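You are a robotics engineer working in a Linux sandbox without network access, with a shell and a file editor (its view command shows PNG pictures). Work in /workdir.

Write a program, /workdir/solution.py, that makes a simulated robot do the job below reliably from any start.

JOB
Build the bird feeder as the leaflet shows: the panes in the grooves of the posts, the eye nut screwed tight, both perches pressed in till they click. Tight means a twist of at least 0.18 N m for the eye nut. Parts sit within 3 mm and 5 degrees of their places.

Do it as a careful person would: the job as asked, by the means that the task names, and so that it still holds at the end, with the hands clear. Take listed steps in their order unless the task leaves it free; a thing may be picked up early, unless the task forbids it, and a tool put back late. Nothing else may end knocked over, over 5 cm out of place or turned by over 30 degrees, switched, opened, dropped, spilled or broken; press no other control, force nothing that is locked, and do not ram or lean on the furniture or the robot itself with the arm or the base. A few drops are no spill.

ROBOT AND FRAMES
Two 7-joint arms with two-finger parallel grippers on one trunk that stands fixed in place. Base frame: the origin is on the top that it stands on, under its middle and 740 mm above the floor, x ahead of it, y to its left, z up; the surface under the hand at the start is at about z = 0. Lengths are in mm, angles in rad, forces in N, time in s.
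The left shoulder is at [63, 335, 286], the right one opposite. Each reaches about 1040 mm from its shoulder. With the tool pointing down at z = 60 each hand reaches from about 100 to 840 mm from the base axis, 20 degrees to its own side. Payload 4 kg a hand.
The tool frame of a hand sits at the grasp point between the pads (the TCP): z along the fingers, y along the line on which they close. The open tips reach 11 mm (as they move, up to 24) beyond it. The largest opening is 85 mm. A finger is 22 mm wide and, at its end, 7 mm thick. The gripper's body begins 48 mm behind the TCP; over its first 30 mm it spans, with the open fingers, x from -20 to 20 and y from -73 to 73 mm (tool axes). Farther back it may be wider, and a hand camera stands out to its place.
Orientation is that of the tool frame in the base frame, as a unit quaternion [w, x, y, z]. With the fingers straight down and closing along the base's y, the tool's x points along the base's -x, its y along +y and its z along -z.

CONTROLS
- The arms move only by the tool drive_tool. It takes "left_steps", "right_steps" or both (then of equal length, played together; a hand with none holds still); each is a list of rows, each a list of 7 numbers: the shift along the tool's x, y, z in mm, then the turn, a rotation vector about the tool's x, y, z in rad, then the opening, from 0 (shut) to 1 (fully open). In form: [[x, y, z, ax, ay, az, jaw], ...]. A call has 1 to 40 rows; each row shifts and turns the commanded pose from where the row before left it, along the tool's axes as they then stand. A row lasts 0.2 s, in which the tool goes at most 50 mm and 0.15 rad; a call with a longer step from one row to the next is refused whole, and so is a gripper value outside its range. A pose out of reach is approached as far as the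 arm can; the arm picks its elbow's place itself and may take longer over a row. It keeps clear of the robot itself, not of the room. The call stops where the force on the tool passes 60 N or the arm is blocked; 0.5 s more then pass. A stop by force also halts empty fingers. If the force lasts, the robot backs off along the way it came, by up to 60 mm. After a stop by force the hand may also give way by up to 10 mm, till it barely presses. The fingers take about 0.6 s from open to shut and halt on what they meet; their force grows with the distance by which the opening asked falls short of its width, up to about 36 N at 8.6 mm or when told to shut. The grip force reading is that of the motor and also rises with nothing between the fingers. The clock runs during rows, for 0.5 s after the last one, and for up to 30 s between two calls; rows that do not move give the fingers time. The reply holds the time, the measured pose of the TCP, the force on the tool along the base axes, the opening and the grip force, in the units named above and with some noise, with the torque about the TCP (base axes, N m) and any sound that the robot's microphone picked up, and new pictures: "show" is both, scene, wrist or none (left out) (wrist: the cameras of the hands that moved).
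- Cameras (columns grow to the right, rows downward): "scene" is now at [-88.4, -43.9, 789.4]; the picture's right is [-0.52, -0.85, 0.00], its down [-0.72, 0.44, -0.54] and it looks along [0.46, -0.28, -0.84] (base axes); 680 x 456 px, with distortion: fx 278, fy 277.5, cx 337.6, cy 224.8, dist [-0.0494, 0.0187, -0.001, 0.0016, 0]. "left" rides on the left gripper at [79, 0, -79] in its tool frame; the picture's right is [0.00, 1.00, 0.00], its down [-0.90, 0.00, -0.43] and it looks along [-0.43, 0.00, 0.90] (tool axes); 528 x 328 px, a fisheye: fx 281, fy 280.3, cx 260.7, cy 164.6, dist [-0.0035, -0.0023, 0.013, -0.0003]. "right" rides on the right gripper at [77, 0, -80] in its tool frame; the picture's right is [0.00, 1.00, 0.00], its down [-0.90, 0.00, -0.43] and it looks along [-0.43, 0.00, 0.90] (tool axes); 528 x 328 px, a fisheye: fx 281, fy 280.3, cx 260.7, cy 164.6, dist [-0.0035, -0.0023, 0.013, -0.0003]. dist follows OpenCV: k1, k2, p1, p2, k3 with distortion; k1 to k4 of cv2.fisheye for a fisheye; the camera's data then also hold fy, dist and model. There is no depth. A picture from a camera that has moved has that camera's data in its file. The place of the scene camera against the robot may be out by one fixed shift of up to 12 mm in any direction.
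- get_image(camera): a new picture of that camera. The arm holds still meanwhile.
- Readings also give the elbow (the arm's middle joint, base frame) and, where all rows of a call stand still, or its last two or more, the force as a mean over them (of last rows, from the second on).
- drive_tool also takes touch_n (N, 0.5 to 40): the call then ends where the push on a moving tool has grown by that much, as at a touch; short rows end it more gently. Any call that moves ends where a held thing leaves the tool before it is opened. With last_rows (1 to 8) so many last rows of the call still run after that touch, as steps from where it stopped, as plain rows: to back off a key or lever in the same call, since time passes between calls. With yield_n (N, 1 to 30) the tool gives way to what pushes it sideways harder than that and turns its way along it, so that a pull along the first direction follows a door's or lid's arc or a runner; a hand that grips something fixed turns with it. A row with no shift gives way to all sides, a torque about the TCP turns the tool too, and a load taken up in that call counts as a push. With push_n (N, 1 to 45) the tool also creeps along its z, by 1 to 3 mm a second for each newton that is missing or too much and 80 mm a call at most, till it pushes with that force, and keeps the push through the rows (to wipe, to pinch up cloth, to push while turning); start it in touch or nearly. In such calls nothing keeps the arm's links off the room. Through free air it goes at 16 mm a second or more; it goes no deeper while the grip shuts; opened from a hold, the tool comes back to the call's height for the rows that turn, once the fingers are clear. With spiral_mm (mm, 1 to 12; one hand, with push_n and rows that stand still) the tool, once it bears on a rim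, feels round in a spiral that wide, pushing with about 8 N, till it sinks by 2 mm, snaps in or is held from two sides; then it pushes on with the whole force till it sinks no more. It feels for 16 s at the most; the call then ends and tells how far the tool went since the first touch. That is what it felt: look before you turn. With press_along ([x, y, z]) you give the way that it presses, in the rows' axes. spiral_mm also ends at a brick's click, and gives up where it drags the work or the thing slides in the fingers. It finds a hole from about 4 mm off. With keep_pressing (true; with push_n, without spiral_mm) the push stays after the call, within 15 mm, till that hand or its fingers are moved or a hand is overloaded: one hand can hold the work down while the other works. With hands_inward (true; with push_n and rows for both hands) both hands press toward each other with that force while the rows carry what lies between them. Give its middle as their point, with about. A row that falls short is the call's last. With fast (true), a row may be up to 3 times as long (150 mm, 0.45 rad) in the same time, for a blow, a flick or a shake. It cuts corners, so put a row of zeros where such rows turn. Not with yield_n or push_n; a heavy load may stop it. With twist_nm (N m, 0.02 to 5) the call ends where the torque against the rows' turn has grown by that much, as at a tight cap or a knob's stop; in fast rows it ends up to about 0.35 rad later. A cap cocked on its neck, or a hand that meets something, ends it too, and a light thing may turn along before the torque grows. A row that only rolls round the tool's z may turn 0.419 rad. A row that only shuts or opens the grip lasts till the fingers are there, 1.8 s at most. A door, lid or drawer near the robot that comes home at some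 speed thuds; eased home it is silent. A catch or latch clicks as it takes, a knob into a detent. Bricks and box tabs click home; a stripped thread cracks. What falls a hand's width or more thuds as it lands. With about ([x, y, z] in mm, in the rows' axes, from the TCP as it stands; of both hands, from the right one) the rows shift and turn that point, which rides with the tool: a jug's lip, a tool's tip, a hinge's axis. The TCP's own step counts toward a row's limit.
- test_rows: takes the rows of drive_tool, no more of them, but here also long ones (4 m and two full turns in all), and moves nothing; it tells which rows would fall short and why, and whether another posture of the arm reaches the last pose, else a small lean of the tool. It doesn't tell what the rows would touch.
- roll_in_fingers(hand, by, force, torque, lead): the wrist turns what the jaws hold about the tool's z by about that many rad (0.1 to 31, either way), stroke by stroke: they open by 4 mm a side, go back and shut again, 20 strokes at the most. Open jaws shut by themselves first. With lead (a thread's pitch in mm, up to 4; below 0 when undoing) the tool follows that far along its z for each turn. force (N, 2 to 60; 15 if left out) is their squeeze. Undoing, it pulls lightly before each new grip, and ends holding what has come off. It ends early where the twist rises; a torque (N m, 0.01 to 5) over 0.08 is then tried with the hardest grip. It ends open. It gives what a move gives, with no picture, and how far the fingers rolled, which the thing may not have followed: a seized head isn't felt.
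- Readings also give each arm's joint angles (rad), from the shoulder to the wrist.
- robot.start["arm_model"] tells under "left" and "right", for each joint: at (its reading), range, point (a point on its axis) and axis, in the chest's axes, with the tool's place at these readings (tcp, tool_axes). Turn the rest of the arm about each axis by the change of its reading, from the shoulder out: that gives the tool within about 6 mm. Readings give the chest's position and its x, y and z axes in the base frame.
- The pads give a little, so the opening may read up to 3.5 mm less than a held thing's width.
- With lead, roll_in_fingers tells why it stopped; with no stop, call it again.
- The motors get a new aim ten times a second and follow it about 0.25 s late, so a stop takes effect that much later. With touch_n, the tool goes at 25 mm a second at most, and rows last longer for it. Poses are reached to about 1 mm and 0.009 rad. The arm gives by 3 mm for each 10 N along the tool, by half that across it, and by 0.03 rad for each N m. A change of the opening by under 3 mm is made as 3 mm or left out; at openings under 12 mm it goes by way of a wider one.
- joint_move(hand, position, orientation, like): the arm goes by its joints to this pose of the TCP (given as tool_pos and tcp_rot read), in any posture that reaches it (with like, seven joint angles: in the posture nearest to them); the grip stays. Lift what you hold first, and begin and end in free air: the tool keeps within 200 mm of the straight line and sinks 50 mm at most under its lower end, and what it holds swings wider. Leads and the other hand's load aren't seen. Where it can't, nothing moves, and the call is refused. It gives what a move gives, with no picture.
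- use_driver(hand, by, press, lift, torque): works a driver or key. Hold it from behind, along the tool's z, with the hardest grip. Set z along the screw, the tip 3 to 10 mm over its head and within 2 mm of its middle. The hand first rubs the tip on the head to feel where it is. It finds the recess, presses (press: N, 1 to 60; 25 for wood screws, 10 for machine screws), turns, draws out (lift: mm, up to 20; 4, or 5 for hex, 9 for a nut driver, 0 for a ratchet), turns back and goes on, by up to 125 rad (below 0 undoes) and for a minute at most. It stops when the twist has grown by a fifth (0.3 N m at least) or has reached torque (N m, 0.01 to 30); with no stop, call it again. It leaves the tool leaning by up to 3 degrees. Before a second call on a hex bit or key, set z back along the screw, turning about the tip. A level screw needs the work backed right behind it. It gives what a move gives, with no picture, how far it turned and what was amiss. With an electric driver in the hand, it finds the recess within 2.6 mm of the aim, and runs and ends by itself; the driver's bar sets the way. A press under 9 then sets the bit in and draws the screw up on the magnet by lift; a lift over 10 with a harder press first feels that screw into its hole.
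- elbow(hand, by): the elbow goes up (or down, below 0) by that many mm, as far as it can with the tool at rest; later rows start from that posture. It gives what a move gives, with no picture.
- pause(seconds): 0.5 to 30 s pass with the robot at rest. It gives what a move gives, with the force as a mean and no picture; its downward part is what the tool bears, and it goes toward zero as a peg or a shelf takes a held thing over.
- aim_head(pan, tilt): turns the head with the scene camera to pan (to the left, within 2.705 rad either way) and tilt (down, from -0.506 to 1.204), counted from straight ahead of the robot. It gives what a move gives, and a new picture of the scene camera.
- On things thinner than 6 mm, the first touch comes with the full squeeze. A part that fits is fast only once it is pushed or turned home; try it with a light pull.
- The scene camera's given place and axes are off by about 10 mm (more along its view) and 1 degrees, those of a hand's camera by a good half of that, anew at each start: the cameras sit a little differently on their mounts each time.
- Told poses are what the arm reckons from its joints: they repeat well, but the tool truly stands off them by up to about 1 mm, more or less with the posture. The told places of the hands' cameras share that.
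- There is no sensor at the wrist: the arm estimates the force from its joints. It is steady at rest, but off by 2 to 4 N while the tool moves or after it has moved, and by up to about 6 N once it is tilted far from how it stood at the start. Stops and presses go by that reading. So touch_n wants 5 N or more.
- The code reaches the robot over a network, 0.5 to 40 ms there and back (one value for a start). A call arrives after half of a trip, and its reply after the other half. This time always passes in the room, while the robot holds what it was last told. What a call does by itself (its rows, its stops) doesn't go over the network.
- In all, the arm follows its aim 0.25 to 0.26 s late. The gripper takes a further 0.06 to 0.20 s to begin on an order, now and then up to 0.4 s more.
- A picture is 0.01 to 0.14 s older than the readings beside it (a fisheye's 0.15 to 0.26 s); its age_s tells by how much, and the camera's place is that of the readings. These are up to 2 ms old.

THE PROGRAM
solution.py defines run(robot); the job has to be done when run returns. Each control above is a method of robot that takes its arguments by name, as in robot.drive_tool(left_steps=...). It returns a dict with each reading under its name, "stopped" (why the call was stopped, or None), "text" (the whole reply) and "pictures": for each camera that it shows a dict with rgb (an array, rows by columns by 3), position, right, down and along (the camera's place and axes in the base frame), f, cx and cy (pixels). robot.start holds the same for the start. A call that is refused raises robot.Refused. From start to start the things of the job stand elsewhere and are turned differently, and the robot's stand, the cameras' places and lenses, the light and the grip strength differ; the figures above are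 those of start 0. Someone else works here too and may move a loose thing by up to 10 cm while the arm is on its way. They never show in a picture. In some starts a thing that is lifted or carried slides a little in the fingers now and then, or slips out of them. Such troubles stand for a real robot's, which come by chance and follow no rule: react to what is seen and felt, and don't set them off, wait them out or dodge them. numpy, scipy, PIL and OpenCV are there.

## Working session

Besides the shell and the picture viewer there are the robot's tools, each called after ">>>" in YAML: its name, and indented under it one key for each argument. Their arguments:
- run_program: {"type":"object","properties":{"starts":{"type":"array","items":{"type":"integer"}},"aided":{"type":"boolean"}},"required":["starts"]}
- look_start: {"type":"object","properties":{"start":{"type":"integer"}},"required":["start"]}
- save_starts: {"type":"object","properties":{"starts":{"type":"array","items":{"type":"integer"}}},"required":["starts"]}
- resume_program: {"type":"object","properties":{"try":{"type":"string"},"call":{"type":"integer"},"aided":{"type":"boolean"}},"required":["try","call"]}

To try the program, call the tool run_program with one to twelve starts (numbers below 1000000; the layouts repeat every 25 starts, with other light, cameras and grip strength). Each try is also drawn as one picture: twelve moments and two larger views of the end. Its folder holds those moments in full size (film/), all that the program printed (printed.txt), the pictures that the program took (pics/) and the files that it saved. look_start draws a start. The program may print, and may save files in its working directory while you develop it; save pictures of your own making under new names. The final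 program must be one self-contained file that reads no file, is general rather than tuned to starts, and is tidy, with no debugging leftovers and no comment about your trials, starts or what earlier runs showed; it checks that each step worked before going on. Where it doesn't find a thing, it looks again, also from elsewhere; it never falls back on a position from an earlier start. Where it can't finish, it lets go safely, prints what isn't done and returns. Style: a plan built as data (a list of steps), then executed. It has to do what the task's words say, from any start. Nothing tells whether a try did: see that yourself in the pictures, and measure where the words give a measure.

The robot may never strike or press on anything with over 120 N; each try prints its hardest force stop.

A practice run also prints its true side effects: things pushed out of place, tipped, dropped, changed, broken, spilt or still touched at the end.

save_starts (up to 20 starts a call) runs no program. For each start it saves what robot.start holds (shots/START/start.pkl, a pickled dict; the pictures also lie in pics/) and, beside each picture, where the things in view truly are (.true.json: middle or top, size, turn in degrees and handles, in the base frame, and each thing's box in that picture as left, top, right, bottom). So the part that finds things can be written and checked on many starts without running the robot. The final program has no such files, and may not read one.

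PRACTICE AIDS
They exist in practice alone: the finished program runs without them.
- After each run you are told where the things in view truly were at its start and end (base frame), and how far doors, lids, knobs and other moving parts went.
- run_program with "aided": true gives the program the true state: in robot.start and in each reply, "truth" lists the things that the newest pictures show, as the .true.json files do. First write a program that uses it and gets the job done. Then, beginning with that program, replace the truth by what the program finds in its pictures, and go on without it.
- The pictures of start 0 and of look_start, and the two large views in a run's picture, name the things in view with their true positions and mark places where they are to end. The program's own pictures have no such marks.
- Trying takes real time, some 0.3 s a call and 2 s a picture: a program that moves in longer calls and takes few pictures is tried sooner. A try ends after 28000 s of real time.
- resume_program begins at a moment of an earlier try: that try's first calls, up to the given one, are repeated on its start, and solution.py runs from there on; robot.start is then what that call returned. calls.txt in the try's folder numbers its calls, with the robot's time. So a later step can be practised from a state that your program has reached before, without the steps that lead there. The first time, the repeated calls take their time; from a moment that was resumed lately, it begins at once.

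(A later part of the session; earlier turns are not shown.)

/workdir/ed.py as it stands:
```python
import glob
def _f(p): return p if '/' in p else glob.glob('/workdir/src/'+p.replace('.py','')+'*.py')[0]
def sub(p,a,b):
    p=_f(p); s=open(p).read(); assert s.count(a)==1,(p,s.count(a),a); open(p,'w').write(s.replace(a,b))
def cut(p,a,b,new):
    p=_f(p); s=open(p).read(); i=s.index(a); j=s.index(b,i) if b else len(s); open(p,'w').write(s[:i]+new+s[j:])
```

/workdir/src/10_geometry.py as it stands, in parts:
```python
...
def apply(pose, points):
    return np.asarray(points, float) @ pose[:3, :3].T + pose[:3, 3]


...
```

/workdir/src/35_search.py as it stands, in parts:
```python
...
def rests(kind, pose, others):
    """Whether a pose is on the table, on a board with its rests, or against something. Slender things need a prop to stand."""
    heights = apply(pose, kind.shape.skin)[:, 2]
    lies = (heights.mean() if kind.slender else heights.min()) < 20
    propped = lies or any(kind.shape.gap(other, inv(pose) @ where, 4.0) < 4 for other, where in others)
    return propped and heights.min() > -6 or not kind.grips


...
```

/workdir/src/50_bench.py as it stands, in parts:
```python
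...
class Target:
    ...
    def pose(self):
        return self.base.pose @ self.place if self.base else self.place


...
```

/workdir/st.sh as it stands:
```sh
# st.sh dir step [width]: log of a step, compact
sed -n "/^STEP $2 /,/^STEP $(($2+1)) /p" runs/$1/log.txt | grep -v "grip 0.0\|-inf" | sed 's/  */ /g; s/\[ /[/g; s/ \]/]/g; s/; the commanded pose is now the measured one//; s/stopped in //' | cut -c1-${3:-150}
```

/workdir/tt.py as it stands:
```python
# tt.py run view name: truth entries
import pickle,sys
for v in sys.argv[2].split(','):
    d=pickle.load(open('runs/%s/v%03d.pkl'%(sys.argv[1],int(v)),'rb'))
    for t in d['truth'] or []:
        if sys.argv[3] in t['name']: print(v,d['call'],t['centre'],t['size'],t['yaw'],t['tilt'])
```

View /workdir/v/a.png

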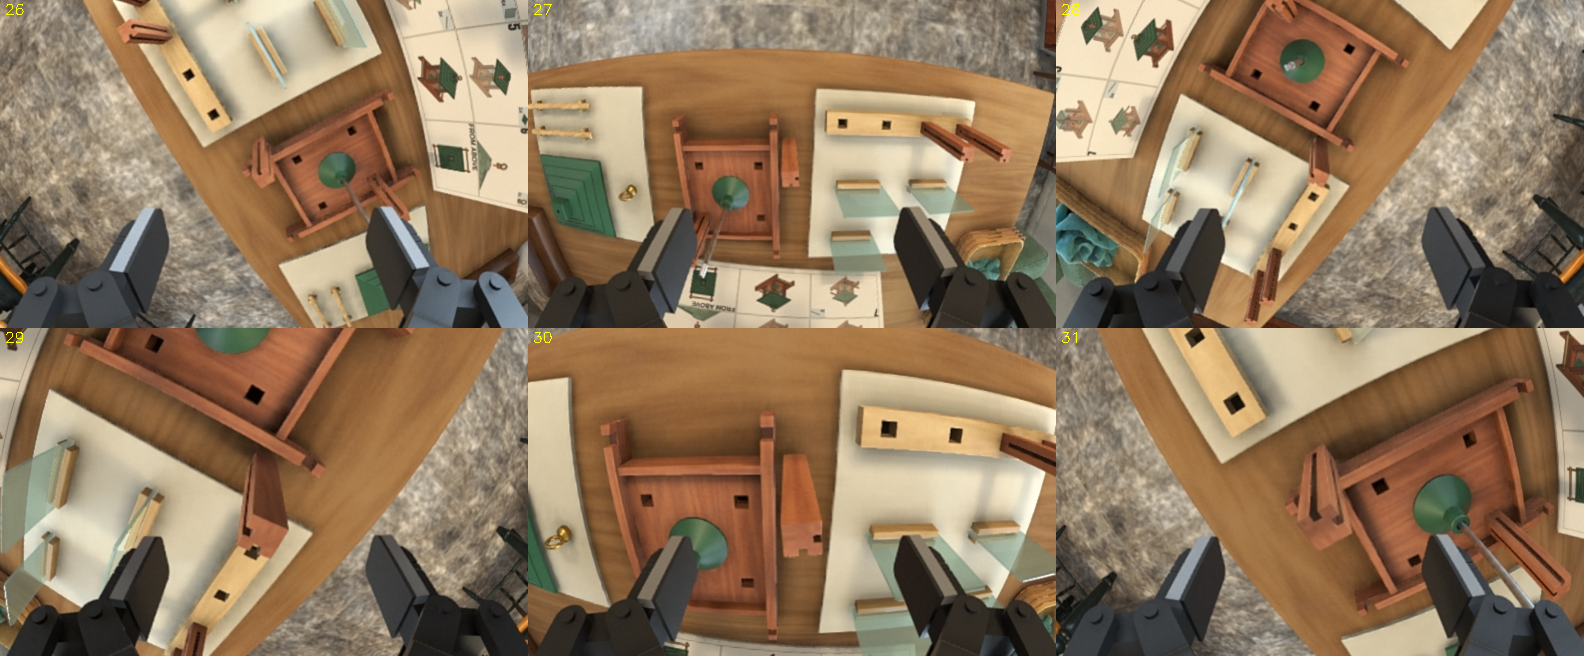

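```bash
cd /workdir && python3 - <<'E'
from ed import *
sub('35_search','''    """Whether a pose is on the table, on a board with its rests, or against something. Slender things need a prop to stand."""
    heights = apply(pose, kind.shape.skin)[:, 2]
    lies = (heights.mean() if kind.slender else heights.min()) < 20
''','''    """Whether a pose is on the table, on a board with its rests, or against something. Slender things need a prop to lean."""
    heights = apply(pose, kind.shape.skin)[:, 2]
    lies = (heights.mean() if kind.slender and pose[2, 2] < 0.998 else heights.min()) < 20
''')
E
cat > sq.sh <<'E'
# sq.sh DIR STEP NAME [width]: step log, only 'seen' lines of NAME
sh st.sh $1 $2 ${4:-150} | grep -v "settle\|^ side\|INJECTED\|ODD\|^ leans" | awk -v n="seen $3" '!/^ seen/ || index($0,n)'
E
sh sq.sh 048_start173 6 post | head -5;  sh sq.sh 048_start173 7 post | head -48
```

```text
STEP 6 set post 1 in its socket after call 58 t 154.8 cpu 19
 grip 3.0 right 5.18 0 [624.02 -411.13 133.52] [-179.6 -0.2 -1.4] [470.1 -138.81 124.64] [-179.9 0. -92.9] 0.0
 seen post v[20] 1.00 moved [-1.01 -0.46 -0.15] [-0.2 0.5 -0.5] -> [623.5 -410.75 10.36] [0.2 0.3 -1.9]
 gripped 17.9 [1.12 -0.5 0.16]
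 [66 t172] heard: thud
STEP 7 set post 2 in its socket after call 395 t 737.6 cpu 96
 grip 3.0 right 5.07 0 [620.59 -541.13 133.74] [179.8 -0. 88.7] [465.78 -230.56 125.01] [-179.9 -0.2 -2.9] 0.0
 seen post v[131] 0.97 moved [-0.9 0.19 -0.45] [0.2 0.1 -0.1] -> [620.91 -541.97 10.29] [-0.1 0.1 88.6]
 gripped 17.9 [0.32 -0.74 -0.52]
 held post v[132, 133] 0.88 moved [0.92 -0.34 0.29] [0. -0.2 -0.1] -> [466.15 -230.29 43.48] [0. -0.4 -3.] 29.9 29.0 0.0
 entered False 9.27 [0.2 -1.1 1.7] [0 0] [0.39 0.3 -6.72]
 [408 t764] touch [464.7, -230.1, 125.8] f [-0.9, -2.2, 1.8] m [0.0, 0.07, 0.05] row 9 (right hand)
 lowered 0.57 [-0.9 -2.2 1.8]
 seen post v[134, 135] 0.84 moved [0.06 0.02 0.24] [-0. -0.1 0.3] -> [465.79 -229.87 2.46] [0. -0.3 -2.8]
 inspected 0.84 [0.06 0.02 0.24 -0.03 -0.11 0.35]
STEP 8 set post 3 in its socket after call 413 t 769.8 cpu 99
```

```bash
cd /workdir && sh sq.sh 048_start173 6 post 140 | tail -n +6 | head -44; sh sq.sh 048_start173 6 post 140 | tail -22 | head -12; python3 tt.py 048_start173 34,36,38,40,42,44,46,48,50,60,80,100 post | grep -v "76.0\] \["
```

```text
INJECT post 17 44 [526.76 -238.8 192.26] [0. -0. -59.1]
 seen post v[21, 22, 23] 0.38 moved [-117.29 2.7 -189.33] [3.2 -0.6 -122.8] -> [468.85 -136.88 2.86] [1.7 2.1 178.2]
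 seen post v[21, 22, 23] 0.78 moved [-15.37 -20.86 -168.45] [-110.9 -3.2 125.8] -> [501.01 -236.41 23.8] [-51.4 77.5 62.4]
 seen post v[24, 25, 26] 0.90 moved [-4.31 -2.62 2.91] [0. -0. 151.7] -> [501.76 -233.6 28.85] [77.6 -51.2 -145.8]
 grip 3.0 right 2.77 432 [445.88 -127.2 69.26] [162.8 21.1 105.9] [614.94 -387.99 134.47] [-179.7 -60. -69.8] 0.0
 seen post v[27] 0.93 moved [0.9 0.81 0.01] [0.6 -0.7 -0.1] -> [501.9 -233.71 30.05] [79.1 -51.2 -147.]
 gripped 18.3 [-0.05 0.38 -0.65]
 lifted 0.88 0.88 0.59
 held post v[30] 0.33 moved [0.54 0.9 -0.68] [0.9 -1.4 0.1] -> [623.6 -410.46 50.9] [0.5 -1.3 88.7] -14.9 -14.0 1.0
 held post v[31] 0.20 moved [-31.93 -13.1 -16.59] [-6.9 17.2 -0.] -> [636.9 -443.28 35.13] [-7.6 17.2 87.4] -14.4 -13.1 14.0
 held post v[32] 0.22 moved [-35.26 -13.65 -14.83] [-7.7 19. -0.1] -> [636.47 -446.35 36.52] [-7.9 18.9 87.3] -15.4 -13.9 14.0
 held post v[33] 0.12 moved [-29.7 -11.78 -11.22] [-8. 19.9 -0.] -> [634.33 -439.44 39.93] [-8.3 19.8 87.2] -16.3 -12.4 14.0
 held post v[34] 0.20 moved [-28.6 -11.54 -3.24] [-7.4 18.2 -0.1] -> [634.43 -439.65 48.01] [-7.6 18.1 87.4] -15.1 -11.6 9.0
 held post v[35] 0.17 moved [-34.83 -12.85 -12.53] [-7.6 19. -0.1] -> [635.58 -445.9 38.72] [-7.9 18.9 87.3] -16.6 -14.4 14.0
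 held post v[36] 0.37 moved [-35.34 -14.05 -6.39] [-8. 19.7 0.] -> [636.78 -446.44 44.85] [-8.2 19.6 87.2] -16.0 -13.1 14.0
 held post v[37] 0.33 moved [-42.88 -16.51 -5.58] [-9.5 23.7 -0.1] -> [639.06 -454.04 45.66] [-10.1 23.5 86.5] -15.8 -14.7 14.0
 held post v[38] 0.19 moved [-32.25 -13.09 0.58] [-8.5 21.1 -0.] -> [635.19 -441.92 51.63] [-8.9 21. 87.] -14.3 -11.6 9.0
 held post v[39] 0.32 moved [-35.63 -14.01 -4.86] [-8.1 20.1 0.] -> [637.33 -445.73 46.29] [-8.4 20. 87.2] -14.7 -12.5 14.0
 held post v[40] 0.17 moved [-34.68 -13.51 -13.89] [-7.6 18.7 -0.] -> [636.84 -444.76 37.26] [-7.8 18.7 87.3] -15.6 -13.6 14.0
 held post v[41] 0.31 moved [-32.07 -12.91 -1.36] [-8.4 20.8 -0.] -> [635.92 -443.05 49.69] [-8.7 20.7 87.1] -14.7 -12.5 9.0
 held post v[42] 0.17 moved [-33.46 -13.27 -0.41] [-8.4 20.8 -0.] -> [636.24 -444.44 50.54] [-8.7 20.7 87.] -15.5 -13.5 9.0
 held post v[43] 0.30 moved [-33.41 -13.4 -0.19] [-8.7 21.5 -0.] -> [637.01 -443.9 51.11] [-9.5 21.1 86.7] -15.5 -12.1 9.0
 held post v[44] 0.31 moved [1.48 1.81 -1.73] [1.4 -2.3 0.] -> [622.72 -408.52 49.68] [1.1 -2.6 88.6] -14.8 -13.9 1.0
!! set post 1 in its socket: the post does not go in
 held post v[45] 0.12 moved [-33.26 -12.44 -12.29] [-7.5 18.5 -0.1] -> [636.03 -443.64 39.04] [-8.1 18.2 87.2] -16.4 -12.4 14.0
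 held post v[46] 0.17 moved [-35.13 -12.85 -10.76] [-7.6 18.9 -0.1] -> [636.38 -445.54 40.53] [-8.2 18.5 87.] -16.2 -14.2 14.0
 held post v[47] 0.26 moved [-32.7 -13.37 -8.84] [-7.3 18.2 0.] -> [636.96 -443.04 42.47] [-7.9 17.8 87.2] -16.3 -12.9 14.0
 held post v[48] 0.18 moved [-33.75 -12.54 -13.] [-7.4 18.3 -0.1] -> [634.88 -444.89 38.85] [-7.9 18.5 87.1] -17.0 -12.9 14.0
 held post v[49] 0.31 moved [-23.32 -9.23 -18.7] [-5.1 13.1 -0.] -> [631.77 -434.39 33.2] [-5.4 13.3 87.8] -17.5 -12.8 14.0
 held post v[50] 0.24 moved [-33.42 -12.75 -11.85] [-7.6 18.7 -0.] -> [635.79 -444.66 39.49] [-8.1 18.9 87.1] -16.9 -13.3 14.0
 held post v[51] 0.39 moved [3.51 4.15 -3.47] [1.6 -3.2 0.1] -> [619.1 -405.85 47.43] [1.7 -3.6 88.6] -15.0 -12.5 3.0
 held post v[52] 0.32 moved [-29.82 -11.15 2.71] [-7.9 19.5 0.] -> [633.57 -439.61 53.29] [-8.1 19. 87.2] -15.1 -11.3 9.0
 held post v[53] 0.29 moved [-33.71 -12.98 -11.07] [-7.6 18.9 -0.] -> [636.3 -444.82 40.15] [-8.2 19. 87.2] -16.2 -13.5 14.0
 held post v[54] 0.29 moved [-32.66 -11.88 3.1] [-8.5 20.8 -0.] -> [634.9 -443.83 54.34] [-9.1 20.9 86.7] -14.7 -11.2 9.0
 held post v[55] 0.17 moved [-34.67 -12.74 -11.2] [-7.7 19.2 -0.1] -> [635.75 -445.91 40.05] [-8.2 19.3 87.] -16.3 -13.9 14.0
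 held post v[56] 0.24 moved [-32.55 -12.43 3.5] [-8.4 20.8 -0.] -> [635.45 -443.73 54.74] [-9. 20.9 86.8] -14.5 -12.3 9.0
 held post v[57] 0.21 moved [-34.97 -14.4 -9.41] [-7.8 19.2 0.] -> [636.75 -444.64 41.02] [-7.9 18.7 87.2] -13.2 -12.9 14.0
 held post v[58] 0.09 moved [-33.32 -13.5 3.47] [-8.9 21.9 -0.] -> [635.93 -443.08 53.91] [-9.1 21.4 86.8] -16.2 -14.0 9.0
 held post v[59] 0.29 moved [-41.77 -16.82 -6.25] [-9.3 22.9 0.] -> [639.74 -453.07 45.08] [-9.9 23.1 86.5] -16.4 -14.4 14.0
!! set post 1 in its socket: the post does not go in
 held post v[60] 0.18 moved [-33.72 -12.97 -11.9] [-7.6 18.8 -0.] -> [636.12 -445.04 39.28] [-8.1 19. 87.2] -14.3 -12.9 14.0
 held post v[61] 0.27 moved [-33.51 -13.4 1.05] [-8.9 21.9 -0.] -> [636.51 -444.79 52.24] [-9.5 22. 86.7] -14.4 -13.9 9.0
 held post v[62] 0.21 moved [-28.51 -11.73 -3.03] [-7.3 18.2 -0.] -> [634.44 -437.97 47.31] [-7.5 17.6 87.4] -15.9 -10.3 9.0
 held post v[63] 0.32 moved [-35.87 -14.44 -6.8] [-8. 19.8 0.] -> [636.96 -445.36 43.56] [-8.2 19.2 87.2] -16.1 -13.9 14.0
 seen post v[115] 0.84 moved [-0.25 0.24 -0.] [-0. -0.5 0.2] -> [632.87 -419.01 12.68] [0. -0.5 116.3]
 gripped 17.9 [0.28 0.15 0.18]
 held post v[116, 117] 0.79 moved [-0.78 0.65 2.74] [0.2 0.7 0.1] -> [470.2 -138.02 45.22] [0.2 0.6 -92.8] 11.9 12.2 1.0
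 entered False 8.46 [-1.8 -0.8 -1.4] [0 0] [0.18 -0.32 -7.54]
 [357 t656] touch [470.1, -138.4, 127.4] f [-1.6, -0.5, 1.4] m [-0.15, -0.05, 0.14] row 5 (right hand)
 lowered 4.76 [-4.5 -1.7 15.2]
 seen post v[118, 119] 0.38 moved [0.59 1.97 -1.11] [0.1 1.2 -0.7] -> [472.66 -139.29 0.95] [0.3 1.2 -93.6]
 inspected 0.0 [-0. 0. 0. 0. 0. 0.]
!! set post 1 in its socket: the post does not seem to sit as it should
 seen post v[120, 121, 122] 0.31 moved [-2.87 -5.53 -0.23] [0.6 4.5 177.1] -> [465.33 -135.45 1.81] [2.8 -0.4 84.2]
 seen post v[120, 121, 122] 0.80 moved [-125.83 8.03 9.29] [58.5 52.6 75.2] -> [485.09 -13.34 11.38] [72. -2.2 -6.3]
 seen post v[123, 124, 125] 0.83 moved [-0.32 0.93 0.28] [0.8 0.1 -0.8] -> [484.74 -13.28 12.34] [72.8 -1.4 -6.5]
34 101 [622.0, -410.0, 116.0] [18.0, 18.0, 131.0] 107.0 2
36 105 [622.0, -410.0, 116.0] [18.0, 18.0, 131.0] 107.0 2
38 109 [622.0, -408.0, 116.0] [18.0, 18.0, 131.0] 107.0 2
40 113 [622.0, -409.0, 116.0] [18.0, 18.0, 131.0] 107.0 2
42 117 [622.0, -410.0, 116.0] [18.0, 18.0, 131.0] 107.0 2
44 121 [623.0, -409.0, 117.0] [18.0, 18.0, 131.0] 107.0 2
46 125 [623.0, -409.0, 117.0] [18.0, 18.0, 131.0] 107.0 2
48 129 [621.0, -409.0, 117.0] [18.0, 18.0, 131.0] 107.0 2
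50 133 [622.0, -409.0, 116.0] [18.0, 18.0, 131.0] 107.0 2
60 153 [622.0, -409.0, 116.0] [18.0, 18.0, 131.0] 107.0 2
80 193 [630.0, -417.0, 124.0] [18.0, 18.0, 131.0] 108.0 0
100 313 [633.0, -418.0, 92.0] [18.0, 18.0, 131.0] 112.0 1
```

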